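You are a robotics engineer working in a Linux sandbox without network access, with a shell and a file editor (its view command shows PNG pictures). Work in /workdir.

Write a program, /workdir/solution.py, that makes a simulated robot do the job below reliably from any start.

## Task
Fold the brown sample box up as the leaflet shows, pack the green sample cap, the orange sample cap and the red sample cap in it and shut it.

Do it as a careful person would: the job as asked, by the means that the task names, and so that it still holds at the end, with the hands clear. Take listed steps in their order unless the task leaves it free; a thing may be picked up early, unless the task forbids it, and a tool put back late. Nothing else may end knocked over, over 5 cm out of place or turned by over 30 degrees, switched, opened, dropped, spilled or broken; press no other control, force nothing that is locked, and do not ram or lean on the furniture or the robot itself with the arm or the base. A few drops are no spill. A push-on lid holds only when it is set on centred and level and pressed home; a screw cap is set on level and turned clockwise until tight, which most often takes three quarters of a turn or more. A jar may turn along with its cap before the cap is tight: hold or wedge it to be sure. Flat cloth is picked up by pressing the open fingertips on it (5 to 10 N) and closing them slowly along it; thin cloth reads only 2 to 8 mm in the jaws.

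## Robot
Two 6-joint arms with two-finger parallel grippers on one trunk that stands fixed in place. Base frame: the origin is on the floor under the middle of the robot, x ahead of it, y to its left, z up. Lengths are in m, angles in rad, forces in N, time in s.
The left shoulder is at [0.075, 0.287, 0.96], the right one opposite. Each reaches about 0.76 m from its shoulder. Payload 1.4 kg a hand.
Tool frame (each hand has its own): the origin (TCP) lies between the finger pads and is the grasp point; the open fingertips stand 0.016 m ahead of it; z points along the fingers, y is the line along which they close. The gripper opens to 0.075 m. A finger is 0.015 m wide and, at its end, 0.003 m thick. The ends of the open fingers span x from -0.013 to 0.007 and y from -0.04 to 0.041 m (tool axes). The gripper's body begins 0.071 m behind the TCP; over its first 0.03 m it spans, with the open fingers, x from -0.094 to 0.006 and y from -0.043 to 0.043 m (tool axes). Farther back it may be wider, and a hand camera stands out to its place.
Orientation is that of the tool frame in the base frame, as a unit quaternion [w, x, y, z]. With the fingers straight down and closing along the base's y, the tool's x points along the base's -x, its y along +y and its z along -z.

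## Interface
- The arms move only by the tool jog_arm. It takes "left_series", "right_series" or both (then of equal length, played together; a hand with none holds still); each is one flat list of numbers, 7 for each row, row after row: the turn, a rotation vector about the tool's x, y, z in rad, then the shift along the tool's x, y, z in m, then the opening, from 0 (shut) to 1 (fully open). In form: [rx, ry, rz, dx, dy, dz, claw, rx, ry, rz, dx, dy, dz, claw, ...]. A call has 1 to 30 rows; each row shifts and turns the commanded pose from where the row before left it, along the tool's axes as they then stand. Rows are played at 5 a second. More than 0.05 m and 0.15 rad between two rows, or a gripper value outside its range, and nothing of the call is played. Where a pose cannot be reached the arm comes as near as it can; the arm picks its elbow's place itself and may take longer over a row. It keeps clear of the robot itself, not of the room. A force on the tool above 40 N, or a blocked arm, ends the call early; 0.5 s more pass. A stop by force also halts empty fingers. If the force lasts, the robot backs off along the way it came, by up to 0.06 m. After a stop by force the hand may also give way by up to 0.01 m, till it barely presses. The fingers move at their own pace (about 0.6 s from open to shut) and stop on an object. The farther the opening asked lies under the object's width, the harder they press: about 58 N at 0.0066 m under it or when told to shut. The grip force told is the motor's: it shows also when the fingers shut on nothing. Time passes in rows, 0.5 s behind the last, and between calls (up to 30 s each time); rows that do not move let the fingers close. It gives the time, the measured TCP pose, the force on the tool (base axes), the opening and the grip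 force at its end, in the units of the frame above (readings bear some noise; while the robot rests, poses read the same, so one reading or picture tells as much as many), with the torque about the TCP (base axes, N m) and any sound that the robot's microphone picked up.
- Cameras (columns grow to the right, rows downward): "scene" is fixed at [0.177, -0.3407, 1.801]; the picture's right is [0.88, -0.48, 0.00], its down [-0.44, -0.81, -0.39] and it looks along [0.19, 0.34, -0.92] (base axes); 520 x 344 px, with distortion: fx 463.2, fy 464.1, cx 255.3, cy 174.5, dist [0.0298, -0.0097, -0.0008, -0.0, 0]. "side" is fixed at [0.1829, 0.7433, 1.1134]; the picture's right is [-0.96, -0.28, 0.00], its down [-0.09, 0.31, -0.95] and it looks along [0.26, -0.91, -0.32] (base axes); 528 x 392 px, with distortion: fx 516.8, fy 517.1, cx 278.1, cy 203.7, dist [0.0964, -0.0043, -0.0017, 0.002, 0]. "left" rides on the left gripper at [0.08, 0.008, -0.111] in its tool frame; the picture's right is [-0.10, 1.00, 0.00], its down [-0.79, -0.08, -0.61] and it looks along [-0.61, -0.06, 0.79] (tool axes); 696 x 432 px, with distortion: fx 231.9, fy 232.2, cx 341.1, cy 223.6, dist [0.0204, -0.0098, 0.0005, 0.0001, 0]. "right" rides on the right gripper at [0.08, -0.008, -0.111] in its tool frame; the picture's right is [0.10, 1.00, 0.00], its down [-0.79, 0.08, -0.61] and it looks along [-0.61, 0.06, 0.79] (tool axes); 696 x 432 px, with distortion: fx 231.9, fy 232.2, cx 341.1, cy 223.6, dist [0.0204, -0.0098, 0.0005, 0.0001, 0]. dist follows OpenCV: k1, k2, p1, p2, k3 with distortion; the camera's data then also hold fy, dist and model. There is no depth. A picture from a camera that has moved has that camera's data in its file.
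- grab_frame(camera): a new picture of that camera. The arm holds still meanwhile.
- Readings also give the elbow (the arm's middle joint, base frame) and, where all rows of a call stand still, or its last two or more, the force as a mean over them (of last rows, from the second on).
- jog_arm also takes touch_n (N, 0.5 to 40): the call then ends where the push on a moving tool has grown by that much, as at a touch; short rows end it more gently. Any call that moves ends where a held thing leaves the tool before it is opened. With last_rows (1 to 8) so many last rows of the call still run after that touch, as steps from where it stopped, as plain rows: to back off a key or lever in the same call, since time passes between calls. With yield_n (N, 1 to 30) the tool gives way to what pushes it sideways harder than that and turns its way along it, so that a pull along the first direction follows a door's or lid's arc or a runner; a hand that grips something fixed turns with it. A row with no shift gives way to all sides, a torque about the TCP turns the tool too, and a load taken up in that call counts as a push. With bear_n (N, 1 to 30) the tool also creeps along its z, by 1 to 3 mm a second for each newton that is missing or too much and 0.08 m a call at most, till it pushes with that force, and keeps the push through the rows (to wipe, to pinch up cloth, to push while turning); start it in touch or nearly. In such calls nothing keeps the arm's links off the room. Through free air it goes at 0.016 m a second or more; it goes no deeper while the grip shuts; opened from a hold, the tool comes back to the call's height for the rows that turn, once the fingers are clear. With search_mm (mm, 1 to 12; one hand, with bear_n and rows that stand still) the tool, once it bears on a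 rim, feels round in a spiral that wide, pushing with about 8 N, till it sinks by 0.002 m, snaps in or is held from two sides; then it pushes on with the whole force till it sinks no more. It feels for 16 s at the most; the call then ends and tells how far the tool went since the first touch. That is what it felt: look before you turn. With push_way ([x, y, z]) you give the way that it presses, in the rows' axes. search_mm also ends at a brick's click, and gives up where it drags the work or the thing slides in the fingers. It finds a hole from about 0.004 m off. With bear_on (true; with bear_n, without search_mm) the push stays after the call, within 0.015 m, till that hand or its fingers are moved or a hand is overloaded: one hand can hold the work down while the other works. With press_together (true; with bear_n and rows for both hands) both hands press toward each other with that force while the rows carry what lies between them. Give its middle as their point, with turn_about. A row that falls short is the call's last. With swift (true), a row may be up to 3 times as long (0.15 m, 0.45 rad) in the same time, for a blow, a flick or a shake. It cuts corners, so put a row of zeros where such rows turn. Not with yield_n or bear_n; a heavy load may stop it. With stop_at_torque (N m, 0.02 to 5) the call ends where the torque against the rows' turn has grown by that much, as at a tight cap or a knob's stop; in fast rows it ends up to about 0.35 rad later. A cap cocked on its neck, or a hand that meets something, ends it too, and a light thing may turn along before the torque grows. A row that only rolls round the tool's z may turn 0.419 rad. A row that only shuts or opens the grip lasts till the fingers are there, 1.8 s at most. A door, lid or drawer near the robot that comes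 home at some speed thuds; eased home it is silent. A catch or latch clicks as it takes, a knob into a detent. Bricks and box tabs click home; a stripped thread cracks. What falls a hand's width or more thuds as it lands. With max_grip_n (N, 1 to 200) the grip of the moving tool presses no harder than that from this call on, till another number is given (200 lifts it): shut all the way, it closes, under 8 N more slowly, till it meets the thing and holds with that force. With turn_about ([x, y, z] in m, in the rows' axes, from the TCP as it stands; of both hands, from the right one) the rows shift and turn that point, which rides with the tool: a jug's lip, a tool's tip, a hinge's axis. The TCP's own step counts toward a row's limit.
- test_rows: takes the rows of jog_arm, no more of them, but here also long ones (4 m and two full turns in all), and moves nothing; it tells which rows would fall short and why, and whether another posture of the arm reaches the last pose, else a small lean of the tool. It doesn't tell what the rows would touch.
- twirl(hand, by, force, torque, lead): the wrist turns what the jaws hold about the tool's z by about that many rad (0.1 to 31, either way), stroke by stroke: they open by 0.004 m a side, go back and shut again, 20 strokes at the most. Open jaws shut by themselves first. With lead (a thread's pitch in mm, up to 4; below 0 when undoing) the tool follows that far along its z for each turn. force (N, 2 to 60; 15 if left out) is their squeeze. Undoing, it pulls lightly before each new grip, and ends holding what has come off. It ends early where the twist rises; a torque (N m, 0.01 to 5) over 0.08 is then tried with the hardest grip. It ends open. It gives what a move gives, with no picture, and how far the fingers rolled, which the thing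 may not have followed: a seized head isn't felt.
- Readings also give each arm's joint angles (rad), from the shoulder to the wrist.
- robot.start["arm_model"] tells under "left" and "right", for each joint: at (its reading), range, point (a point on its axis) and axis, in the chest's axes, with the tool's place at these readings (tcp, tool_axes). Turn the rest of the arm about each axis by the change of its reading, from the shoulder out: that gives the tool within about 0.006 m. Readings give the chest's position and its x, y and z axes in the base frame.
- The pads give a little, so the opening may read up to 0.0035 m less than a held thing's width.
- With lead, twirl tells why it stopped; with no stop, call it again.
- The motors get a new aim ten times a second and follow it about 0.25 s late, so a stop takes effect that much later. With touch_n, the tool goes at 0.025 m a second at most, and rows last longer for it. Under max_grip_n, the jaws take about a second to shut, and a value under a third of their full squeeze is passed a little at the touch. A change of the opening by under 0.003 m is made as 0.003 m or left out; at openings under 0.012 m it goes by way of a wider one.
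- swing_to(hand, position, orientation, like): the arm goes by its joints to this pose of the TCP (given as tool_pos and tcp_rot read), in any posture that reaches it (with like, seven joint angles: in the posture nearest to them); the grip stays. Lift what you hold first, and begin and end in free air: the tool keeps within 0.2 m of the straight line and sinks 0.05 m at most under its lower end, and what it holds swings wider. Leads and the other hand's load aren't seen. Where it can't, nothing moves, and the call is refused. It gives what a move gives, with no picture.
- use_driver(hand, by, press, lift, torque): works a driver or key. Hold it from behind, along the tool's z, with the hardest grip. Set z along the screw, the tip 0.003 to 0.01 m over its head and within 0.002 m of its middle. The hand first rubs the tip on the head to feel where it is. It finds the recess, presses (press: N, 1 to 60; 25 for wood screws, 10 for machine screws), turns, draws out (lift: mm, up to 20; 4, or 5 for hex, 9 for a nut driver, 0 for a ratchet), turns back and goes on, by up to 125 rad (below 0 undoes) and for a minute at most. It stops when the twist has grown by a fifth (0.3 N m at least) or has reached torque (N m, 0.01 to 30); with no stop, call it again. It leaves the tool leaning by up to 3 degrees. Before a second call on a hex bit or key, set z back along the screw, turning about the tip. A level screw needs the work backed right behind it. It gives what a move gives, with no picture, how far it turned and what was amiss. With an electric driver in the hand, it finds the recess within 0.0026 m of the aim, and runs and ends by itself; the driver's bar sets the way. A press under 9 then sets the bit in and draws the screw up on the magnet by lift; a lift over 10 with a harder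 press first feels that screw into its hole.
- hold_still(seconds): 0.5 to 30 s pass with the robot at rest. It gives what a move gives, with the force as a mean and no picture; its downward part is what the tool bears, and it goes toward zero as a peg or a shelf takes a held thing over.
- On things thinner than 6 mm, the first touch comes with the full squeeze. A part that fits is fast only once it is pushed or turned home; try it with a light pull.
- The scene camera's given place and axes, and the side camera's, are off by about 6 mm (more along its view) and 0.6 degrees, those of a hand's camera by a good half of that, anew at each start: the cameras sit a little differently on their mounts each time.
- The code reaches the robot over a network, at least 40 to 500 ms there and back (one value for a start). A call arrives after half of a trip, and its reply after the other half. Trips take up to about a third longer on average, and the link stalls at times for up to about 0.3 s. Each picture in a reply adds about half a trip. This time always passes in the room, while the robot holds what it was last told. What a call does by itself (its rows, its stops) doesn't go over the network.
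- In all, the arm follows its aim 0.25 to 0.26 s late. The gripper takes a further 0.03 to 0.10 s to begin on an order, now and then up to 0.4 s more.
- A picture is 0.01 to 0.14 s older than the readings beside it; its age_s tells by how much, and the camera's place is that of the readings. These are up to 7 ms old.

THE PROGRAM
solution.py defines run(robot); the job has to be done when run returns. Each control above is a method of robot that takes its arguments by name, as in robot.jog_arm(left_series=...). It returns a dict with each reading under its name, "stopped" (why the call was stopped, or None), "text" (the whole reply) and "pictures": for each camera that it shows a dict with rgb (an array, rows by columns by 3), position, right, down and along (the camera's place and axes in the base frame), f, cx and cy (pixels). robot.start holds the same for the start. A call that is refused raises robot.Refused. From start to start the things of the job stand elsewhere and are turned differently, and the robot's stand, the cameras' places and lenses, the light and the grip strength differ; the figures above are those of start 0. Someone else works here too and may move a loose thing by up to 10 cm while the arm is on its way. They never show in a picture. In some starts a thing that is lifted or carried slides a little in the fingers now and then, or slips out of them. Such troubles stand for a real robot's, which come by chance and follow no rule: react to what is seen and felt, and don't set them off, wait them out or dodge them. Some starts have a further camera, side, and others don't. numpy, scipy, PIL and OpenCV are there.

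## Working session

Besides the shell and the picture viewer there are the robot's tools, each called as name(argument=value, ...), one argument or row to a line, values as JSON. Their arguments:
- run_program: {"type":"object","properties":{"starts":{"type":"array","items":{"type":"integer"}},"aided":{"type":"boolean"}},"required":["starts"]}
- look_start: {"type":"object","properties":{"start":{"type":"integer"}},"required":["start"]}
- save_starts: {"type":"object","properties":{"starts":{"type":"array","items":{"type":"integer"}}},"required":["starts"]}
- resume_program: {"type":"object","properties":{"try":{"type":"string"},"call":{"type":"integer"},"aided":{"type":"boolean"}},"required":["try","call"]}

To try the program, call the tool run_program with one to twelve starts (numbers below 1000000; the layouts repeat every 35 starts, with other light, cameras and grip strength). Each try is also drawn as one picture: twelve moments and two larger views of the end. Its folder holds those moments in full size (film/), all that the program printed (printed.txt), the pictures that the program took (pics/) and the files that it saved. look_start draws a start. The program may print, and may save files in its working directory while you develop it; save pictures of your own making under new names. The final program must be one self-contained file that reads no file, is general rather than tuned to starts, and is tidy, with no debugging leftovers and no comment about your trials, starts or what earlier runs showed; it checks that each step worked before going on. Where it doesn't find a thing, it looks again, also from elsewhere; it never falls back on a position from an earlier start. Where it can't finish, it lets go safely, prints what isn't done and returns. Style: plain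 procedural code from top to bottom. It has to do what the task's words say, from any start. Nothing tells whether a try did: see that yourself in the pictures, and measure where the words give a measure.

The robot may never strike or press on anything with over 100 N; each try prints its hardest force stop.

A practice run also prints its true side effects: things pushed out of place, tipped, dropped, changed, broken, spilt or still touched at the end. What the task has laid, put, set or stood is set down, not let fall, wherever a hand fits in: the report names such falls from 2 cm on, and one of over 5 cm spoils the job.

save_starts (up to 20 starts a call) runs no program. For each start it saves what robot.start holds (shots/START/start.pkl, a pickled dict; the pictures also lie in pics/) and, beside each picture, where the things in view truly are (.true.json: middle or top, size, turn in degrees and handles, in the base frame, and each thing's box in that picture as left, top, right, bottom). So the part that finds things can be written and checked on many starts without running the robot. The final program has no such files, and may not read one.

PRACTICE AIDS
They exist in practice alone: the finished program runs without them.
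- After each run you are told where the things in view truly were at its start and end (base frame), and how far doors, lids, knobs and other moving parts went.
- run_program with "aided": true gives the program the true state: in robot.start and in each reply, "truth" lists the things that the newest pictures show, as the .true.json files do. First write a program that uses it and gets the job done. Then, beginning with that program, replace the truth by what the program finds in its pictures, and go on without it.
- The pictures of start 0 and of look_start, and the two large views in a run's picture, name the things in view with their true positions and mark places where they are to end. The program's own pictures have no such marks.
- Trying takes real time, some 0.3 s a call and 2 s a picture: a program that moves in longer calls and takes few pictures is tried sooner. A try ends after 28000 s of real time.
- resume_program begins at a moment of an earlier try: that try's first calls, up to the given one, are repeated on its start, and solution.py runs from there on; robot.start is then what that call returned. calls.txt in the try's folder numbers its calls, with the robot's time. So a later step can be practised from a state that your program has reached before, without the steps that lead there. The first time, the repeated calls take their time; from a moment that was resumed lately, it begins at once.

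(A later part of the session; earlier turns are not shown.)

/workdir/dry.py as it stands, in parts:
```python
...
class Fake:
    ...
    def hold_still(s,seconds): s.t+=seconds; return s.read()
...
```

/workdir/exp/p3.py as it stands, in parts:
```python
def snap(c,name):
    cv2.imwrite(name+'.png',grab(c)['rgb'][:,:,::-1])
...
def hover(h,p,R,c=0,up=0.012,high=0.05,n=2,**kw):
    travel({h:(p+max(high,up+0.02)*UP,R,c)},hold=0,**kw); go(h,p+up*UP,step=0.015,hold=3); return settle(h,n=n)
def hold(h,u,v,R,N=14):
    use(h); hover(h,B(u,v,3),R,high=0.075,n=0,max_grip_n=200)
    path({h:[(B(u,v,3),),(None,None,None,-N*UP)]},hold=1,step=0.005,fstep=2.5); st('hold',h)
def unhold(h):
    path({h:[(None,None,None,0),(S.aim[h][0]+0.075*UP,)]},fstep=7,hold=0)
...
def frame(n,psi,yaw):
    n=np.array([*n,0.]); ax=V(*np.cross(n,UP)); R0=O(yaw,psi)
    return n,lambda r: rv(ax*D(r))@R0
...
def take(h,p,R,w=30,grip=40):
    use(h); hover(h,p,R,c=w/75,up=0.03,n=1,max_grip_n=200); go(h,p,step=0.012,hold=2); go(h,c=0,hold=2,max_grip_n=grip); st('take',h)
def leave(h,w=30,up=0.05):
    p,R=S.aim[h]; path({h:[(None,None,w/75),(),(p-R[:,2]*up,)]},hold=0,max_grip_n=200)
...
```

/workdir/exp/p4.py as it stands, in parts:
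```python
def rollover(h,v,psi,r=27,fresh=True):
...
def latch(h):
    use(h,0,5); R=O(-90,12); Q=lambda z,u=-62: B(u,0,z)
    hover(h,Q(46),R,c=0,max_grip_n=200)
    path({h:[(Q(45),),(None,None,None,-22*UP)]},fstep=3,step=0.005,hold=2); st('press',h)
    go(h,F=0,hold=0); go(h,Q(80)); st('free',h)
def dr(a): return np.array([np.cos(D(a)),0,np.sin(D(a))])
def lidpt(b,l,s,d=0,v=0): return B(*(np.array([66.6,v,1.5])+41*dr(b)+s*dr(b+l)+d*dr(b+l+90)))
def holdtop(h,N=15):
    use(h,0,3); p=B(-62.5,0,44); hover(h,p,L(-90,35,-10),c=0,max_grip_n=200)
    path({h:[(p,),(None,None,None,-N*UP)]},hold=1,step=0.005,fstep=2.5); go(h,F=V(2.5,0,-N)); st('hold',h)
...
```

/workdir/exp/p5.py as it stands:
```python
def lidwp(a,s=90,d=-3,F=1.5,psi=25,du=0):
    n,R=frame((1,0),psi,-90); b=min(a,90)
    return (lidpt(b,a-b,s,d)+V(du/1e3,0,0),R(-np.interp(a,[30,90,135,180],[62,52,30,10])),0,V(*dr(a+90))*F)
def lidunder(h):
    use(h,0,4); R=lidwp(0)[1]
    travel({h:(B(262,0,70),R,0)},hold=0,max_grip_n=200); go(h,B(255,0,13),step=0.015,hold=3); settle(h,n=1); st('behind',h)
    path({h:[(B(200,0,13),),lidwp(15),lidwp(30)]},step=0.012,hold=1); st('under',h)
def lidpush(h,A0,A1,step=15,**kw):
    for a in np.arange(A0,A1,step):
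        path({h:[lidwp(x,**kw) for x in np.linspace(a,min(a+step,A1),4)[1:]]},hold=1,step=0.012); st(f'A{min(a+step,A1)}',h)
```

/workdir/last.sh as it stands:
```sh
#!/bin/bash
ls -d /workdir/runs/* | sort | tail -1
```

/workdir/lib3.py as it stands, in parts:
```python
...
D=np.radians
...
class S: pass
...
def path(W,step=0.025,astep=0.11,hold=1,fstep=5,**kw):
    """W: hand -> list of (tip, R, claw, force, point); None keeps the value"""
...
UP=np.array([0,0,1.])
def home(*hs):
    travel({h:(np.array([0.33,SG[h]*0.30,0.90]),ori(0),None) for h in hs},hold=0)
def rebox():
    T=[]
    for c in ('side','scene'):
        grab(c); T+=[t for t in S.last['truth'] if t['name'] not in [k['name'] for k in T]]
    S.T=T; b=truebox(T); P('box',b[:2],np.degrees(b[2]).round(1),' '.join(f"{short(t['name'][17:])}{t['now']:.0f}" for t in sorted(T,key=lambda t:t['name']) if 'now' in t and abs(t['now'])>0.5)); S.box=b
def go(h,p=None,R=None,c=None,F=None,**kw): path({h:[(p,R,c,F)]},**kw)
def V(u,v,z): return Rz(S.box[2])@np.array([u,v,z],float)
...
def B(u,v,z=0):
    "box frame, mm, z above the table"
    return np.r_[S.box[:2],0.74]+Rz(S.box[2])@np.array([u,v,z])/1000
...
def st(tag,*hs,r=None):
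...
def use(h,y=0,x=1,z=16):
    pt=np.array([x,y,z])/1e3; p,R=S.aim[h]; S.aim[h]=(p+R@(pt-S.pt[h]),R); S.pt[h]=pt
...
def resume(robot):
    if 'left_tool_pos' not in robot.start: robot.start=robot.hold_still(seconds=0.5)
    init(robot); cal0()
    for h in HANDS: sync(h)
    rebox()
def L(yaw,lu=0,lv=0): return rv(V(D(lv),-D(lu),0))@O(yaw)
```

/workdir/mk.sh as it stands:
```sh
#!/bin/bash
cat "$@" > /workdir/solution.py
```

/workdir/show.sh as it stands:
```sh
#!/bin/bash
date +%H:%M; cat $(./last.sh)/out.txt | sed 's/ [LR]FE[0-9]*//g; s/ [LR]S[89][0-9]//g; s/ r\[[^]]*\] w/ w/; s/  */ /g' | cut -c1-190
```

resume_program(
  try="041_start0",
  call=423,
  aided=true,
)

```text
start 0: the program ran to its end; ended at 1076 s after 83 calls; force stops 0; side effects: none; picture: runs/045_start0/film.png
truly, at the start (base frame, m): brown sample box middle [0.378, 0.014, 0.741], turned -88.0 degrees; sample cap middle [0.31, 0.229, 0.753], turned -104.0 degrees; brown sample box inside top [0.38, 0.014, 0.743], turned -88.0 degrees; sample cap middle [0.351, -0.22, 0.753], turned 77.0 degrees; sample cap middle [0.515, -0.219, 0.753], turned 14.0 degrees; brown sample box left front ear middle [0.285, 0.133, 0.741], turned to 0.0 degrees (shut 90.0, open 0.0); brown sample box wall top middle [0.267, 0.01, 0.741], turned to -0.0 degrees (shut 90.0, open 0.0); brown sample box inner wall middle [0.244, 0.009, 0.741], turned to 0.0 degrees (shut 90.0, open 0.0); brown sample box front wall middle [0.291, 0.011, 0.741], turned to -0.0 degrees (shut 90.0, open 0.0); brown sample box left side middle [0.374, 0.136, 0.741], turned to 0.0 degrees (shut 90.0, open 0.0); brown sample box right front ear middle [0.294, -0.111, 0.741], turned to 0.0 degrees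 (shut 90.0, open 0.0); brown sample box left back ear middle [0.46, 0.139, 0.741], turned to 0.0 degrees (shut 90.0, open 0.0); brown sample box back wall middle [0.465, 0.017, 0.741], turned to -0.0 degrees (shut 90.0, open 0.0); brown sample box right side middle [0.383, -0.108, 0.741], turned to 0.0 degrees (shut 90.0, open 0.0); brown sample box right back ear middle [0.469, -0.104, 0.741], turned to 0.0 degrees (shut 90.0, open 0.0); brown sample box left lid wing middle [0.546, 0.133, 0.741], turned to 0.0 degrees (shut 90.0, open 0.0)
truly, at the end (base frame, m): brown sample box middle [0.403, -0.088, 0.741], turned 12.0 degrees; sample cap middle [0.248, 0.419, 0.753], turned -133.0 degrees; brown sample box inside top [0.403, -0.087, 0.743], turned 12.0 degrees; sample cap middle [0.226, -0.33, 0.753], turned 57.0 degrees; sample cap middle [0.308, -0.353, 0.753], turned 5.0 degrees; brown sample box wall top middle [0.416, -0.15, 0.783], turned to 89.9 degrees (shut 90.0, open 0.0); brown sample box front wall middle [0.417, -0.154, 0.762], turned to 89.3 degrees (shut 90.0, open 0.0); brown sample box left side middle [0.303, -0.109, 0.762], turned to 89.1 degrees (shut 90.0, open 0.0); brown sample box lid flap middle [0.393, -0.04, 0.905], turned to 25.0 degrees (shut 90.0, open 0.0); brown sample box left lid wing middle [0.296, -0.048, 0.832], turned to 89.8 degrees (shut 90.0, open 0.0); brown sample box lid middle [0.388, -0.014, 0.834], turned to 52.6 degrees (shut 90.0, open 0.0); brown sample box left back ear middle [0.313, -0.04, 0.762], turned to 86.1 degrees (shut 90.0, open 0.0); brown sample box right side middle [0.503, -0.068, 0.762], turned to 89.1 degrees (shut 90.0, open 0.0); brown sample box back wall middle [0.387, -0.011, 0.758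], turned to 52.3 degrees (shut 90.0, open 0.0); brown sample box right lid wing middle [0.486, -0.009, 0.832], turned to 89.2 degrees (shut 90.0, open 0.0); brown sample box right back ear middle [0.467, -0.009, 0.762], turned to 86.1 degrees (shut 90.0, open 0.0)
truly, parts that move: brown sample box left front ear turns from 90 (shut) to 0 (open) degrees: 0 at the start, 0 to 91 on the way, 89.5 at the end; brown sample box wall top turns from 90 (shut) to 0 (open) degrees: -0 at the start, -0 to 90.1 on the way, 89.9 at the end; brown sample box inner wall turns from 90 (shut) to 0 (open) degrees: 0 at the start, 0 to 110 on the way, 89.1 at the end; brown sample box front wall turns from 90 (shut) to 0 (open) degrees: -0 at the start, -0 to 90.7 on the way, 89.3 at the end; brown sample box left side turns from 90 (shut) to 0 (open) degrees: 0 at the start, 0 to 89.3 on the way, 89.1 at the end; brown sample box right front ear turns from 90 (shut) to 0 (open) degrees: 0 at the start, 0 to 91 on the way, 90.2 at the end; brown sample box left back ear turns from 90 (shut) to 0 (open) degrees: 0 at the start, 0 to 90.1 on the way, 86.1 at the end; brown sample box back wall turns from 90 (shut) to 0 (open) degrees: -0 at the start, -0 to 90.6 on the way, 52.3 at the end
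```

```bash
cd /workdir && ./show.sh | tail -n +10
```

```text
relaxed t948 r[-58.5 1.3 3.1] e[-0.1 -0.3 0.4] w9 g13 F[-0. -1. -0.] FW90 IW110 LBE83 RBE85 WT70 box[-3. -1.] -0.2
pull t950 r[-59.5 2.6 2.2] e[-1.2 1. -0.4] w9 g13 F[ 1. 0. 10.] FW90 IW109 LBE83 RBE85 WT71 box[-3. -1.] -0.2
pull t952 r[-59.6 2. 2.2] e[-1.3 0.3 -0.5] w9 g13 F[-0. -1. 16.] FW90 IW108 LBE83 RBE85 WT73 box[-3. -1.] -0.2
pull t953 r[-60. 2.8 1.2] e[-1.7 1.1 -1.4] w9 g13 F[-1. -1. 22.] FW90 IW106 LBE83 RBE85 WT74 box[-3. -1.] -0.2
free t957 r[-61. 7.5 61.6] e[-3.5 -6.2 0.1] w35 g0 F[-1. -1. -2.] FW90 IW104 LBE83 RBE85 WT75 box[-2. -1.] -0.4
 !! 967.4 ['heard: click, click']
press t967 r[-62.8 2.6 42.3] e[-0.8 2.6 -2.7] w0 g44 F[-1. 1. 24.] FW90 IW90 LBE83 RBE85 WT89 box[-3. -1.] -0.4
free t971 r[-60.2 -4.9 83.6] e[ 1.8 -4.9 3.6] w0 g44 F[-1. -0. -2.] FW89 IW89 LBE83 RBE85 WT90 box[-3. -1.] -0.4
box [ 0.3837 -0.0053] 98.3 FW89 IW89 LBE83 LLW90 LF88 RBE85 RLW89 WT90
hold t990 r[-63.1 2.9 42. ] e[-0.6 2.9 -2. ] w0 g44 F[-2. -4. 18.] FW90 IW89 LBE83 LF88 RBE85 WT90 box[ 0. -0.] -0.0
take t1000 l[230.9 -9.8 20.8] e[ 0.3 0.2 -0.7] w2 g35 F[ 0. -0. 3.] FW91 IW89 LLW90 LF90 RLW89 WT90 box[ 0. -0.] -0.1
lifted t1004 l[150.4 -10.6 148.8] e[ 6.1 -0.6 1.5] w2 g35 F[-2. 6. 0.] FW91 IW89 LLW90 lid12 LF80 RLW89 WT90 box[1. 0.] 0.5 z1 tilt1
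back t1010 l[202.2 -6.4 103.4] e[4.9 3.6 0.7] w2 g35 F[ 0. -3. 0.] FW91 IW89 LLW90 lid4 LF85 RLW89 WT90 box[3. 1.] 1.4
free t1012 l[177.7 10. 132.2] e[-5. 0. -1.9] w40 g0 F[ 0. 1. -2.] FW91 IW89 LLW90 LF85 RLW89 WT90 box[3. 1.] 1.4
behind t1020 l[254.6 -1.3 12.6] e[-0.4 -1.3 -0.4] w0 g42 F[-1. 1. 3.] FW91 IW89 LLW90 lid-2 LF72 RLW89 WT90 box[4. 1.] 1.1
under t1023 l[179.4 1.1 70.7] e[-2.2 1.1 6.3] w0 g42 F[ 2. 1. -3.] BW31 FW91 IW89 LLW90 lid4 LF72 RLW89 WT90 box[4. 1.] 1.2
A45 t1025 l[160.4 1.3 95.7] e[-0.9 1.3 3.7] w0 g42 F[ 2. 1. -4.] BW41 FW91 IW89 LLW90 lid7 LF72 RLW89 WT90 box[4. 1.] 1.2 z1 tilt1
A60 t1026 l[133.5 1. 117.4] e[-1.2 1. 4. ] w0 g42 F[-1. 2. -4.] BW54 FW91 IW89 LLW90 lid9 LF72 RLW89 WT90 box[4. 1.] 1.2 z2 tilt2
A75 t1028 l[100.4 2.2 131.3] e[-3. 2.2 4. ] w0 g42 F[-1. 2. -4.] BW69 FW91 IW89 LLW90 lid9 LF73 RLW89 WT90 box[4. 1.] 1.3 z2 tilt2
A90 t1030 l[ 66.9 4.7 127.5] e[-2.7 4.7 -5. ] w0 g42 F[-4. 3. 1.] BW85 FW91 IW89 LLW90 lid9 LF73 RLW89 WT90 box[4. 1.] 1.3 z2 tilt2
A105 t1032 l[ 46.5 4.7 122.5] e[ 0.3 4.7 -7.7] w0 g42 F[-3. 4. -0.] BW91 FW91 IW89 LLW90 lid15 LF73 RLW89 WT90 box[4. 1.] 1.3 z2 tilt1
A120 t1033 l[ 25. 2.9 115.3] e[ 0.8 2.9 -6.6] w0 g42 F[-3. 5. 0.] BW91 FW91 IW89 LLW90 lid31 LF73 RLW89 WT90 box[4. 1.] 1.3 z2 tilt1
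A130 t1036 l[ 12.9 3.1 103.8] e[ 1.9 3.1 -9.6] w0 g42 F[-4. 5. 1.] BW91 FW90 IW89 LBE90 LLW90 lid43 LF73 RLW89 WT90 box[4. 1.] 1.3
A140 t1037 l[ 3.5 3.4 92.3] e[ 3.9 3.4 -10.4] w0 g41 F[-3. 5. 2.] BW91 FW91 IW89 LBE90 LLW90 lid54 LF73 RLW89 WT90 box[4. 1.] 1.3
A150 t1039 l[-4.4 2.6 79.8] e[ 5.4 2.6 -10.3] w0 g42 F[-3. 5. 1.] BW91 FW91 IW89 LLW90 lid65 LF73 RLW89 WT90 box[4. 1.] 1.3
alone t1046 l[-5.9 3.4 79.9] e[ 4. 3.4 -10.2] w0 g42 F[-2. 3. 2.] BW91 FW89 IW89 LBE90 LLW90 lid64 LF73 RLW89 WT90 box[2. 1.] 1.3
A155 t1048 l[-13.7 3.1 75.4] e[-0. 3.1 -7.8] w0 g42 F[-4. 4. 1.] BW91 FW89 IW89 LBE90 LLW90 lid67 LF73 RLW89 WT90 box[-5. 1.] 1.3
A160 t1050 l[-16.4 2.5 69.1] e[ 0.6 2.5 -7. ] w0 g42 F[-2. 5. 2.] BW91 FW89 IW89 LBE90 LLW90 lid73 LF73 RLW89 WT90 box[-5. 1.] 1.3
A165 t1052 l[-19. 2.5 61.8] e[ 0.6 2.5 -6.9] w0 g42 F[-4. 4. 2.] BW91 FW89 IW89 LBE90 LLW90 lid78 LF69 RLW89 WT90 box[-5. 0.] 1.2
A170 t1054 l[-20.3 2.7 57.3] e[ 1.2 2.7 -3.8] w0 g42 F[-4. 4. 4.] BW91 FW89 IW89 LBE90 LLW90 lid81 LF59 RLW89 WT90 box[-5. 0.] 1.2
A175 t1055 l[-24. 0.7 54. ] e[-1.2 0.7 0.7] w0 g42 F[-4. 5. 6.] BW91 FW89 IW89 LBE90 LLW90 lid83 LF49 RLW89 WT90 box[-9. -1.] 1.3
A180 t1057 l[-25. 1.4 51. ] e[-1.6 1.4 5.5] w0 g42 F[-4. 6. 8.] BW91 FW89 IW89 LBE90 LLW90 lid85 LF38 RLW89 WT90 box[-9. -1.] 1.3
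press t1059 l[-24.5 1.2 50.1] e[-1.1 1.2 4.6] w0 g42 F[-3. 4. 11.] BW91 FW89 IW89 LBE90 LLW90 lid86 LF31 RLW89 WT90 box[-9. -1.] 1.3
press t1061 l[-23.6 1.9 46.4] e[-0.2 1.9 0.9] w0 g42 F[-3. 4. 15.] BW90 FW89 IW89 LBE90 LLW90 lid88 LF2 RLW89 WT90 box[-9. -1.] 1.3
free t1072 l[-29.5 -2.7 116.3] e[-6.1 -2.7 -4.2] w0 g42 F[-0. 2. -1.] BW58 IW89 LBE87 LLW90 lid56 LF25 RBE87 RLW89 WT90 box[-85. -8.] 3.4
box [ 0.4034 -0.0882] 101.7 BW52 FW89 IW89 LBE86 LLW90 lid53 LF25 WT90
```

```bash
cd /workdir && cat >> exp/p5.py <<'EOF'
def flatten(h,psi=15,r=24):
    n,R=frame((1,0),psi,-90); use(h,0,3)
    def wp(a,d=3,F=0): return (B(*(np.array([230.5,0,2])+r*dr(a)+d*dr(a-90))),R(-np.interp(a,[90,170],[35,10])),0,V(*dr(a+90))*F)
    hover(h,*wp(80,8)[:2],c=0,up=0,n=1,max_grip_n=200)
    path({h:[wp(a,F=(a-90)/20) for a in (95,110,125,140,155,170)]+[wp(172,F=9)]},hold=2,step=0.008,fstep=3); st('flat',h)
    S.r=S.robot.hold_still(seconds=8)
    path({h:[wp(a) for a in (170,140,110,80)]+[(B(250,0,70),)]},hold=0,step=0.012); st('free',h)
def lidup(h,top=55,psi=30,LF=100):
    n,R=frame((1,0),psi,-90); v=-10; Q=lambda b: lidpt(b,0,123+20*np.cos(D(LF)),20*np.sin(D(LF)),v)
    take(h,Q(0),R(LF-90),w=40)
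    path({h:[(Q(b),R(LF-90+0.87*b)) for b in np.linspace(8,top,6)]},hold=2); st('lifted',h)
    S.r=S.robot.hold_still(seconds=3)
    path({h:[(Q(b),R(LF-90+0.87*b)) for b in np.linspace(top,0.3*top,4)]},hold=1); st('back',h); leave(h,w=40,up=0.04); go(h,B(260,0,120),R(0),hold=0); st('free',h)
EOF
cat > exp/e35.py <<'EOF'
def run(robot):
    resume(robot)
    hold('left',25,-25,L(-110,-38,-8),N=16)
    rollover('right',0,12,fresh=False); latch('right'); home('right'); unhold('left'); home('left'); rebox()
    holdtop('right'); flatten('left'); lidup('left'); lidunder('left'); lidpush('left',30,120,step=15); snap('side','a120'); lidpush('left',120,150,step=10); snap('side','a150'); snap('left','l150')
    go('right',F=0,hold=0); go('right',B(-110,0,70)); home('right'); st('alone','left'); snap('side','alone')
    lidpush('left',150,180,step=5); snap('side','a180')
    go('left',F=-5*UP,hold=2); st('press','left'); go('left',F=-10*UP,hold=2); st('press','left'); snap('side','press'); S.r=S.robot.hold_still(seconds=8)
    go('left',F=0); go('left',S.aim['left'][0]+0.01*UP,hold=3); st('free','left'); go('left',S.aim['left'][0]+0.01*UP,hold=3); st('free','left'); unhold('left'); st('free','left'); home('left','right'); rebox()
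EOF
./mk.sh lib3.py exp/p3.py exp/p4.py exp/p5.py exp/e35.py; python3 dry.py 0.383 -0.003 98.6 | tail -n +13
```

```text
free       t48 arms 82 plate 88 table 8 joint 40  <<<
hold       t66 arms 142 plate 88 table 8 joint 22  <<<
['run:344', 'lidup:337'] left joint limit [0.3699 0.1505 0.8771] [ 47.2817  47.7436  76.7133  86.5989 143.7003  53.7985]
```

resume_program(
  try="041_start0",
  call=423,
  aided=true,
)

```text
start 0: the program crashed; ended at 1020 s after 48 calls; force stops 0; side effects: sample pack front is still touched; sample pack roll is still touched; sample pack flap is still touched; picture: runs/046_start0/film.png
truly, at the start (base frame, m): brown sample box middle [0.378, 0.014, 0.741], turned -88.0 degrees; sample cap middle [0.31, 0.229, 0.753], turned -104.0 degrees; brown sample box inside top [0.38, 0.014, 0.743], turned -88.0 degrees; sample cap middle [0.351, -0.22, 0.753], turned 77.0 degrees; sample cap middle [0.515, -0.219, 0.753], turned 14.0 degrees; brown sample box left front ear middle [0.285, 0.133, 0.741], turned to 0.0 degrees (shut 90.0, open 0.0); brown sample box wall top middle [0.267, 0.01, 0.741], turned to -0.0 degrees (shut 90.0, open 0.0); brown sample box inner wall middle [0.244, 0.009, 0.741], turned to 0.0 degrees (shut 90.0, open 0.0); brown sample box front wall middle [0.291, 0.011, 0.741], turned to -0.0 degrees (shut 90.0, open 0.0); brown sample box left side middle [0.374, 0.136, 0.741], turned to 0.0 degrees (shut 90.0, open 0.0); brown sample box right front ear middle [0.294, -0.111, 0.741], turned to 0.0 degrees (shut 90.0, open 0.0); brown sample box left back ear middle [0.46, 0.139, 0.741], turned to 0.0 degrees (shut 90.0, open 0.0); brown sample box back wall middle [0.465, 0.017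, 0.741], turned to -0.0 degrees (shut 90.0, open 0.0); brown sample box right side middle [0.383, -0.108, 0.741], turned to 0.0 degrees (shut 90.0, open 0.0); brown sample box right back ear middle [0.469, -0.104, 0.741], turned to 0.0 degrees (shut 90.0, open 0.0); brown sample box left lid wing middle [0.546, 0.133, 0.741], turned to 0.0 degrees (shut 90.0, open 0.0)
truly, at the end (base frame, m): brown sample box middle [0.383, -0.002, 0.741], turned 8.0 degrees; sample cap middle [0.248, 0.419, 0.753], turned -133.0 degrees; brown sample box inside top [0.383, 0.0, 0.743], turned 8.0 degrees; sample cap middle [0.226, -0.33, 0.753], turned 57.0 degrees; sample cap middle [0.308, -0.353, 0.753], turned 5.0 degrees; brown sample box lid flap middle [0.35, 0.223, 0.757], turned to 100.8 degrees (shut 90.0, open 0.0); brown sample box wall top middle [0.392, -0.064, 0.783], turned to 86.1 degrees (shut 90.0, open 0.0); brown sample box front wall middle [0.393, -0.068, 0.762], turned to 90.6 degrees (shut 90.0, open 0.0); brown sample box inner wall middle [0.392, -0.06, 0.763], turned to 92.9 degrees (shut 90.0, open 0.0); brown sample box lid middle [0.359, 0.166, 0.741], turned to -0.1 degrees (shut 90.0, open 0.0); brown sample box left front ear middle [0.317, -0.075, 0.762], turned to 90.7 degrees (shut 90.0, open 0.0); brown sample box right front ear middle [0.468, -0.053, 0.762], turned to 90.7 degrees (shut 90.0, open 0.0); brown sample box right lid wing middle [0.454, 0.182, 0.757], turned to 89.3 degrees (shut 90.0, open 0.0); brown sample box left lid wing middle [0.262, 0.154, 0.757], turned to 89.9 degrees (shut 90.0, open 0.0); brown sample box left side middle [0.282, -0.017, 0.762], turned to 88.9 degrees (shut 90.0, open 0.0); brown sample box right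 side middle [0.484, 0.013, 0.762], turned to 88.9 degrees (shut 90.0, open 0.0)
truly, parts that move: brown sample box left front ear turns from 90 (shut) to 0 (open) degrees: 0 at the start, 0 to 90.7 on the way, 90.7 at the end; brown sample box wall top turns from 90 (shut) to 0 (open) degrees: -0 at the start, -0 to 86.1 on the way, 86.1 at the end; brown sample box inner wall turns from 90 (shut) to 0 (open) degrees: 0 at the start, 0 to 110.1 on the way, 92.9 at the end; brown sample box front wall turns from 90 (shut) to 0 (open) degrees: -0 at the start, -0 to 90.6 on the way, 90.6 at the end; brown sample box left side turns from 90 (shut) to 0 (open) degrees: 0 at the start, 0 to 89.4 on the way, 88.9 at the end; brown sample box right front ear turns from 90 (shut) to 0 (open) degrees: 0 at the start, 0 to 90.7 on the way, 90.7 at the end; brown sample box left back ear turns from 90 (shut) to 0 (open) degrees: 0 at the start, 0 to 83.3 on the way, 83.3 at the end; brown sample box back wall turns from 90 (shut) to 0 (open) degrees: -0 at the start, -0 to 0.1 on the way, -0 at the end
Traceback (most recent call last):
  File "solution.py", line 344, in run
    holdtop('right'); flatten('left'); lidup('left'); lidunder('left'); lidpush('left',30,120,step=15); snap('side','a120'); lidpush('left',120,150,step=10); snap('side','a150'); snap('left','l150')
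                                       ~~~~~^^^^^^^^
  File "solution.py", line 337, in lidup
    path({h:[(Q(b),R(LF-90+0.87*b)) for b in np.linspace(8,top,6)]},hold=2); st('lifted',h)
    ~~~~^^^^^^^^^^^^^^^^^^^^^^^^^^^^^^^^^^^^^^^^^^^^^^^^^^^^^^^^^^^^^^^^^^^
  File "solution.py", line 114, in path
    S.pt[h]=t0+(t1-t0)*i/n; rows[h].append(qrow(h,solve(h,p0+(p1-p0)*i/n,Ra@rv(w*i/n)),c1,F0+(F1-F0)*i/n))
                                                  ~~~~~^^^^^^^^^^^^^^^^^^^^^^^^^^^^^^^
  File "solution.py", line 66, in solve
    if np.any(q<LO+0.03) or np.any(q>HI-0.03) or q[2]<0.3: raise RuntimeError(f'{h} joint limit {p} {np.degrees(q)}')
                                                           ^^^^^^^^^^^^^^^^^^^^^^^^^^^^^^^^^^^^^^^^^^^^^^^^^^^^^^^^^^
RuntimeError: left joint limit [0.3699 0.1505 0.8771] [ 47.2802  47.7444  76.7145  86.6135 143.6931  53.8192]
```

```bash
cd /workdir && ./show.sh | tail -n +15
```

```text
 !! 967.5 ['heard: click, click']
press t968 r[-64.1 4.3 41.4] e[-2.1 4.3 -3.6] w0 g44 F[-0. -0. 24.] FW90 IW93 LBE83 RBE85 WT86 box[-0. -0.] -0.2
free t971 r[-60.3 -2.7 83.8] e[ 1.7 -2.7 3.8] w0 g44 F[-1. -0. -2.] FW89 IW93 LBE83 RBE85 WT86 box[-0. -0.] -0.2
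box [ 0.383 -0.003] 98.6 FW89 IW93 LBE83 LLW90 LF88 RBE85 RLW89 WT86
hold t988 r[-63.6 2.7 41.3] e[-1.1 2.7 -2.7] w0 g44 F[-1. -6. 18.] FW91 IW93 LBE83 LF88 RBE85 WT86 box[-0. -0.] -0.1
flat t997 l[205.9 0.4 6. ] e[-1.3 0.4 -2.3] w0 g44 F[-3. 2. 10.] FW91 IW93 LLW90 LF172 RLW89 WT86 box[ 0. -0.] -0.2
free t1009 l[250.9 -4.3 73.1] e[ 0.9 -4.3 3.1] w0 g45 F[-1. -2. -3.] FW91 IW93 LLW90 LF103 RLW89 WT86 box[ 1. -0.] -0.4
take t1019 l[229.4 -10.3 21. ] e[ 2.3 -0.3 -0.2] w2 g36 F[-0. -1. 3.] FW91 IW93 LLW90 LF101 RLW89 WT86 box[ 1. -0.] -0.1
```

```bash
cd /workdir && sed -i "s/def lidup(h,top=55,psi=30,LF=100)/def lidup(h,top=52,psi=38,LF=100)/; s/LF-90+0.87\*b/LF-90+0.8*b/g" exp/p5.py && ./mk.sh lib3.py exp/p3.py exp/p4.py exp/p5.py exp/e35.py; python3 dry.py 0.383 -0.003 98.6 -v | tail -n +13
```

```text
free       t48 arms 82 plate 88 table 8 joint 40  <<<
hold       t66 arms 142 plate 88 table 8 joint 22  <<<
flat       t74 arms 267 plate 51 table 56 joint 34
free       t86 arms 266 plate 52 table 56 joint 34
take       t95 arms 234 plate 40 table 29 joint 28
lifted     t99 arms 79 plate 41 table 40 joint 12
back       t104 arms 79 plate 44 table 56 joint 12
free       t108 arms 193 plate 34 table 56 joint 27
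behind     t114 arms 319 plate 32 table 12 joint 24
under      t118 arms 268 plate 35 table 12 joint 20
A45        t120 arms 248 plate 47 table 56 joint 19
A60        t122 arms 221 plate 58 table 56 joint 21
A75        t124 arms 191 plate 73 table 56 joint 24
A90        t126 arms 158 plate 86 table 56 joint 27
A105       t128 arms 134 plate 93 table 56 joint 33
A120       t130 arms 110 plate 98 table 56 joint 40
A130       t132 arms 95 plate 97 table 56 joint 48
A140       t134 arms 83 plate 94 table 56 joint 53
A150       t136 arms 74 plate 90 table 56 joint 58
alone      t142 arms 61 plate 90 table 57 joint 22
A155       t144 arms 220 plate 88 table 117 joint 63
A160       t146 arms 211 plate 86 table 111 joint 65
A165       t148 arms 204 plate 84 table 104 joint 66
A170       t150 arms 198 plate 82 table 97 joint 66
A175       t152 arms 193 plate 81 table 90 joint 66
A180       t154 arms 188 plate 80 table 82 joint 64
press      t156 arms 191 plate 75 table 76 joint 63
press      t158 arms 197 plate 67 table 67 joint 61
free       t170 arms 182 plate 68 table 67 joint 63
free       t172 arms 179 plate 89 table 106 joint 61
free       t174 arms 166 plate 89 table 106 joint 47
end        t177 arms 195 plate 145 table 186 joint 22
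dry ok 177
```

resume_program(
  try="041_start0",
  call=423,
  aided=true,
)

```text
start 0: the program crashed; ended at 1020 s after 49 calls; force stops 1, the hardest at 40 N; side effects: sample pack front is still touched; sample pack inner is still touched; sample pack flap is still touched; first off red is still touched; picture: runs/047_start0/film.png
truly, at the start (base frame, m): brown sample box middle [0.378, 0.014, 0.741], turned -88.0 degrees; sample cap middle [0.31, 0.229, 0.753], turned -104.0 degrees; brown sample box inside top [0.38, 0.014, 0.743], turned -88.0 degrees; sample cap middle [0.351, -0.22, 0.753], turned 77.0 degrees; sample cap middle [0.515, -0.219, 0.753], turned 14.0 degrees; brown sample box left front ear middle [0.285, 0.133, 0.741], turned to 0.0 degrees (shut 90.0, open 0.0); brown sample box wall top middle [0.267, 0.01, 0.741], turned to -0.0 degrees (shut 90.0, open 0.0); brown sample box inner wall middle [0.244, 0.009, 0.741], turned to 0.0 degrees (shut 90.0, open 0.0); brown sample box front wall middle [0.291, 0.011, 0.741], turned to -0.0 degrees (shut 90.0, open 0.0); brown sample box left side middle [0.374, 0.136, 0.741], turned to 0.0 degrees (shut 90.0, open 0.0); brown sample box right front ear middle [0.294, -0.111, 0.741], turned to 0.0 degrees (shut 90.0, open 0.0); brown sample box left back ear middle [0.46, 0.139, 0.741], turned to 0.0 degrees (shut 90.0, open 0.0); brown sample box back wall middle [0.465, 0.017, 0.741], turned to -0.0 degrees (shut 90.0, open 0.0); brown sample box right side middle [0.383, -0.108, 0.741], turned to 0.0 degrees (shut 90.0, open 0.0); brown sample box right back ear middle [0.469, -0.104, 0.741], turned to 0.0 degrees (shut 90.0, open 0.0); brown sample box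 left lid wing middle [0.546, 0.133, 0.741], turned to 0.0 degrees (shut 90.0, open 0.0)
truly, at the end (base frame, m): brown sample box middle [0.322, -0.25, 0.773], turned 6.0 degrees; sample cap middle [0.248, 0.419, 0.753], turned -133.0 degrees; brown sample box inside top [0.322, -0.249, 0.775], turned 6.0 degrees; sample cap middle [0.221, -0.361, 0.753], turned 57.0 degrees; sample cap middle [0.308, -0.356, 0.753], turned 5.0 degrees; brown sample box wall top middle [0.329, -0.326, 0.78], turned to 62.2 degrees (shut 90.0, open 0.0); brown sample box inner wall middle [0.328, -0.314, 0.765], turned to 117.3 degrees (shut 90.0, open 0.0); brown sample box front wall middle [0.329, -0.318, 0.76], turned to 90.5 degrees (shut 90.0, open 0.0); brown sample box lid flap middle [0.301, -0.039, 0.803], turned to 132.0 degrees (shut 90.0, open 0.0); brown sample box left front ear middle [0.253, -0.323, 0.761], turned to 89.9 degrees (shut 90.0, open 0.0); brown sample box right front ear middle [0.404, -0.308, 0.761], turned to 89.9 degrees (shut 90.0, open 0.0); brown sample box lid middle [0.306, -0.09, 0.797], turned to -9.0 degrees (shut 90.0, open 0.0); brown sample box left side middle [0.222, -0.27, 0.791], turned to 89.2 degrees (shut 90.0, open 0.0); brown sample box right lid wing middle [0.403, -0.076, 0.812], turned to 89.3 degrees (shut 90.0, open 0.0); brown sample box right side middle [0.424, -0.25, 0.791], turned to 89.2 degrees (shut 90.0, open 0.0); brown sample box left back ear middle [0.239, -0.21, 0.822], turned to 83.1 degrees (shut 90.0, open 0.0)
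truly, parts that move: brown sample box left front ear turns from 90 (shut) to 0 (open) degrees: 0 at the start, 0 to 89.9 on the way, 89.9 at the end; brown sample box wall top turns from 90 (shut) to 0 (open) degrees: -0 at the start, -0 to 70.1 on the way, 62.2 at the end; brown sample box inner wall turns from 90 (shut) to 0 (open) degrees: 0 at the start, 0 to 120.5 on the way, 117.3 at the end; brown sample box front wall turns from 90 (shut) to 0 (open) degrees: -0 at the start, -0 to 90.6 on the way, 90.5 at the end; brown sample box left side turns from 90 (shut) to 0 (open) degrees: 0 at the start, 0 to 89.4 on the way, 89.2 at the end; brown sample box right front ear turns from 90 (shut) to 0 (open) degrees: 0 at the start, 0 to 89.9 on the way, 89.9 at the end; brown sample box left back ear turns from 90 (shut) to 0 (open) degrees: 0 at the start, 0 to 83.3 on the way, 83.1 at the end; brown sample box back wall turns from 90 (shut) to 0 (open) degrees: -0 at the start, -11.2 to 10.4 on the way, -11.2 at the end
Traceback (most recent call last):
  File "solution.py", line 344, in run
    holdtop('right'); flatten('left'); lidup('left'); lidunder('left'); lidpush('left',30,120,step=15); snap('side','a120'); lidpush('left',120,150,step=10); snap('side','a150'); snap('left','l150')
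                                       ~~~~~^^^^^^^^
  File "solution.py", line 336, in lidup
    take(h,Q(0),R(LF-90),w=40)
    ~~~~^^^^^^^^^^^^^^^^^^^^^^
  File "solution.py", line 233, in take
    use(h); hover(h,p,R,c=w/75,up=0.03,n=1,max_grip_n=200); go(h,p,step=0.012,hold=2); go(h,c=0,hold=2,max_grip_n=grip); st('take',h)
                                                            ~~^^^^^^^^^^^^^^^^^^^^^^^
  File "solution.py", line 135, in go
    def go(h,p=None,R=None,c=None,F=None,**kw): path({h:[(p,R,c,F)]},**kw)
                                                ~~~~^^^^^^^^^^^^^^^^^^^^^^
  File "solution.py", line 116, in path
    play(rows,**kw)
    ~~~~^^^^^^^^^^^
  File "solution.py", line 85, in play
    if any('out of reach' in e for e in extra): raise RuntimeError('unreachable')
                                                ^^^^^^^^^^^^^^^^^^^^^^^^^^^^^^^^^
RuntimeError: unreachable
```

```bash
cd /workdir && ./show.sh | tail -n +15
```

```text
press t968 r[-61. 9.4 17.3] e[ 1. 9.4 -27.7] w8 g50 F[-1. -2. 10.] FW90 IW118 LBE83 RBE85 WT62 box[0. 2.] -0.6
free t972 r[-72.9 12.8 58.9] e[-10.9 12.8 -21.1] w8 g51 F[ 2. -1. -14.] FW91 IW120 LBE83 RBE85 WT59 box[-16. 8.] -1.3 z33 tilt7
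box [ 0.3274 -0.2298] 89.9 BW-11 FW90 IW117 LBE83 lid-1 RBE64 WT63
hold t991 r[-79.3 2.3 17.7] e[-16.8 2.3 -26.3] w8 g50 F[-0. -2. 3.] BW-11 FW90 IW117 LBE83 lid-1 RBE65 WT63 box[-18. 4.] 5.5 z32 tilt28
 !! 1000.6 ['stopped in row 9 (left hand): the force on the tool passed its limit at 40 N (the readings are from after the stop); the commanded pose is now the measured one']
flat t1001 l[223.1 -1.8 3.1] e[0. 0. 0.] w0 g44 F[ 1. -2. 3.] FW90 IW117 LBE83 lid-3 LF94 RLW89 WT63 box[-18. 4.] 5.0 z32 tilt28
free t1013 l[245.3 -0.4 73.1] e[-4.7 -0.4 3.1] w0 g44 F[-0. -1. -2.] FW90 IW117 LBE83 lid-2 LF90 RLW89 WT62 box[-18. 4.] 5.0 z32 tilt28
 !! 1020.0 ["left hand out of reach, approached as far as the arm can: row 2 (row 2: the arm would meet the robot's body; short by 0.006 m and 0.017 rad)"]
```

```bash
cd /workdir && ./show.sh | head -n 16; for r in 038 039 041; do echo $r; cat runs/${r}_start0/out.txt | sed 's/ [LR]FE[0-9]*//g; s/ [LR]S[89][0-9]//g; s/ r\[[^]]*\] w/ w/; s/  */ /g' | grep -A14 -E '^(start|level)' | head -24| cut -c1-170; done
```

```text
07:10
box [ 0.383 -0.003] 98.6 FW51 IW64 LBE83 LLW90 LF88 RBE85 RLW89 WT54
hold t930 l[ 27.2 -20.2 2.4] e[ 2.2 4.8 -0.6] w0 g45 F[-4. 2. 21.] FW51 IW64 LBE83 RBE85 WT54 box[-2. -0.] -0.4
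start t937 r[-70.3 -1.5 52.6] e[-0.3 -1.5 0.6] w43 g0 F[-4. -0. 1.] FW51 IW64 LBE83 RBE85 WT54 box[-2. -0.] -0.4
level t939 r[-30.6 1.8 50.4] e[0.4 1.8 2.4] w40 g1 F[-6. -5. 3.] FW86 IW64 LBE83 RBE85 WT54 box[-2. -0.] -0.4
down t942 r[-41.9 5.1 2.2] e[ -4.2 5.1 -11.8] w29 g0 F[-1. -1. 4.] FW87 IW89 LBE83 RBE85 WT66 box[-2. -0.] -0.4
 !! 944.7 ['stopped in row 5 (right hand): the held thing left the tool; the commanded pose is now the measured one']
in t945 r[-57.4 3.8 3. ] e[0. 0. 0.] w12 g9 F[ 1. -0. 0.] FW90 IW106 LBE83 RBE85 WT70 box[-2. -0.] -0.4
squeezed t946 r[-58.8 3.8 3. ] e[-1.4 -0.1 -0. ] w8 g39 F[ 0. 0. -0.] FW90 IW111 LBE83 RBE85 WT69 box[-2. -1.] -0.1
relaxed t948 r[-58.8 3.8 3. ] e[-1.4 -0.1 -0. ] w8 g40 F[1. 0. 0.] FW90 IW111 LBE83 RBE85 WT69 box[-2. -1.] -0.1
pull t950 r[-58.8 4.4 2.9] e[-1.4 0.6 -0.1] w8 g40 F[ 0. -0. 10.] FW90 IW111 LBE83 RBE85 WT69 box[-2. -1.] -0.1
pull t952 r[-59.2 5.1 2.5] e[-1.7 1.3 -0.5] w8 g40 F[ 0. -0. 16.] FW90 IW111 LBE83 RBE85 WT70 box[-2. -1.] -0.1
pull t954 r[-59.4 6.7 1.5] e[-2. 2.9 -1.5] w8 g40 F[ 1. 1. 24.] FW90 IW110 LBE83 RBE85 WT70 box[-2. -1.] -0.1
free t958 r[-60.8 13.4 50.8] e[ -3.6 -1.9 -11. ] w37 g14 F[ 2. 2. -7.] BW10 FW80 IW83 LBE83 lid5 RBE85 WT47 box[-22. 7.] -1.3 z22 tilt15
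press t968 r[-61. 9.4 17.3] e[ 1. 9.4 -27.7] w8 g50 F[-1. -2. 10.] FW90 IW118 LBE83 RBE85 WT62 box[0. 2.] -0.6
free t972 r[-72.9 12.8 58.9] e[-10.9 12.8 -21.1] w8 g51 F[ 2. -1. -14.] FW91 IW120 LBE83 RBE85 WT59 box[-16. 8.] -1.3 z33 tilt7
038
start t470 r[-117.9 1.9 57.7] e[-0.3 1.9 -2.2] w45 g0 F[ 1. -1. 1.] FW51 LBE84 RBE85 WT20 box[0. 0.] 0.0
upright t473 r[-53.4 8. 71. ] e[ 1.7 8. -3.5] w45 g0 F[-2. -3. -2.] FW89 IW2 LBE84 RBE85 WT26 box[0. 0.] 0.0
level t475 r[-34.5 8. 42.3] e[-1.6 8. -3.2] w39 g1 F[-4. -2. 5.] FW91 IW11 LBE84 RBE85 WT82 box[0. 0.] 0.0
down t478 r[-34.7 5.7 2.8] e[ 1. 5.7 -4.2] w30 g2 F[-1. 0. 8.] FW90 IW50 LBE84 RBE85 WT98 box[0. 0.] 0.0
in t480 r[-39.5 3.6 3.2] e[ 1.2 3.6 -10.8] w27 g13 F[ 0. 1. -6.] FW90 IW55 LBE84 RBE85 WT98 box[0. 0.] 0.0
in t482 r[-52.7 3.3 6. ] e[ 4. 3.3 -8. ] w18 g23 F[ 4. 3. -4.] BW1 FW88 IW88 LBE84 RBE85 WT79 box[0. 0.] 0.0 z1 tilt1
squeezed t484 r[-56.5 3.6 5.2] e[ 0.2 3.6 -8.8] w9 g27 F[ 3. 2. -6.] FW90 IW109 LBE84 RBE85 WT71 box[0. 0.] 0.0
relaxed t485 r[-56.9 4.3 4.7] e[-0.2 4.3 -9.3] w9 g13 F[ 2. 2. -6.] FW90 IW109 LBE84 RBE85 WT71 box[0. 0.] 0.0
pull t487 r[-56.5 5.2 4.3] e[ 0.2 5.2 -9.7] w9 g13 F[ 4. 3. -0.] FW90 IW109 LBE84 RBE85 WT71 box[0. 0.] 0.0
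pull t489 r[-57.5 4.7 4.3] e[-0.8 4.7 -9.7] w9 g14 F[3. 3. 4.] FW90 IW109 LBE84 RBE85 WT71 box[0. 0.] 0.0
pull t490 r[-57.1 5.5 3.4] e[ -0.4 5.5 -10.6] w9 g13 F[3. 3. 7.] FW90 IW109 LBE84 RBE85 WT71 box[0. 0.] 0.0
pull t492 r[-58.1 4.9 3.4] e[ -1.4 4.9 -10.6] w9 g14 F[ 1. 2. 11.] FW90 IW108 LBE84 RBE85 WT72 box[0. 0.] 0.0
pull t494 r[-58. 6.4 2.2] e[ -1.3 6.4 -11.8] w9 g14 F[ 0. 1. 14.] FW90 IW104 LBE84 RBE85 WT77 box[0. 0.] 0.0
free t499 r[-53.2 6.8 64.7] e[ 3.5 -3.6 1.8] w35 g0 F[-0. -1. -1.] FW89 IW102 LBE84 RBE85 WT77 box[-0. -0.] -0.1
box [0.381 0.003] 96.1 FW89 IW102 LBE84 RBE85 WT77
039
041
start t803 r[-116.4 1.1 61.1] e[1.2 1.1 1.2] w45 g0 F[ 1. -1. 1.] FW48 IW1 LBE84 RBE85 WT19 box[-1. 1.] -0.4
level t807 r[-33.1 4.8 44.6] e[-0.2 4.8 -0.9] w39 g1 F[-4. -2. 5.] FW91 IW11 LBE84 RBE85 WT78 box[-1. 1.] -0.4
down t810 r[-35.5 3.6 2.4] e[ 0.2 3.6 -4.6] w30 g3 F[-1. 0. 7.] FW90 IW50 LBE84 RBE85 WT98 box[-1. 1.] -0.4
lifted t812 r[-34.2 2. 4.9] e[ 1.5 2. -8.1] w31 g5 F[ 3. 2. -7.] FW90 IW50 LBE84 RBE85 WT97 box[-1. 1.] -0.4
in t814 r[-53.7 1.3 5.9] e[ 3. 1.3 -7.1] w16 g18 F[4. 2. 0.] BW1 FW89 IW95 LBE84 RBE85 WT75 box[-1. 0.] -0.4
squeezed t816 r[-56.8 1.7 5.5] e[-0.1 1.7 -7.5] w8 g38 F[ 3. 3. -0.] FW90 IW109 LBE84 RBE85 WT72 box[-1. 1.] -0.4
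relaxed t817 r[-56.8 1.7 5.5] e[-0.1 1.7 -7.5] w8 g38 F[ 3. 2. -1.] FW90 IW109 LBE84 RBE85 WT72 box[-1. 1.] -0.6
pull t819 r[-57.8 2.8 4.6] e[-1.1 2.8 -8.4] w8 g39 F[3. 2. 4.] FW90 IW109 LBE84 RBE85 WT72 box[-1. 1.] -0.6
pull t821 r[-57.9 3. 4. ] e[-1.2 3. -9. ] w8 g39 F[ 3. 3. 12.] FW90 IW109 LBE84 RBE85 WT72 box[-1. 1.] -0.6
pull t822 r[-58.7 3.6 3.6] e[-2. 3.6 -9.4] w8 g38 F[ 1. 2. 17.] FW90 IW108 LBE84 RBE85 WT72 box[-1. 1.] -0.6
free t827 r[-53.6 12.3 69. ] e[ 3.1 -0.1 -2.7] w35 g0 F[ 0. -2. -2.] FW90 IW104 LBE84 RBE85 WT75 box[-1. 1.] -0.6
 !! 835.5 ['heard: click, click']
press t836 r[-63.8 2.5 42.2] e[-1.8 2.5 -2.8] w0 g44 F[-1. -0. 25.] FW90 IW93 LBE84 RBE85 WT86 box[-1. 1.] -0.6
free t839 r[-62.8 0.4 80.3] e[-0.8 0.4 0.3] w0 g44 F[-1. -1. -2.] FW89 IW92 LBE84 RBE85 WT87 box[-2. 1.] -0.4
box [0.3823 0.003 ] 98.2 FW89 IW92 LBE84 LLW90 LF1 RBE85 RLW90 WT87
press t857 l[199.2 -0.7 1.6] e[ 2.7 -0.7 -1.4] w72 g0 F[ 2. -3. 19.] LBE84 LLW90 LF1 RBE85 RLW90 WT87 box[-0. 0.] -0.2
```

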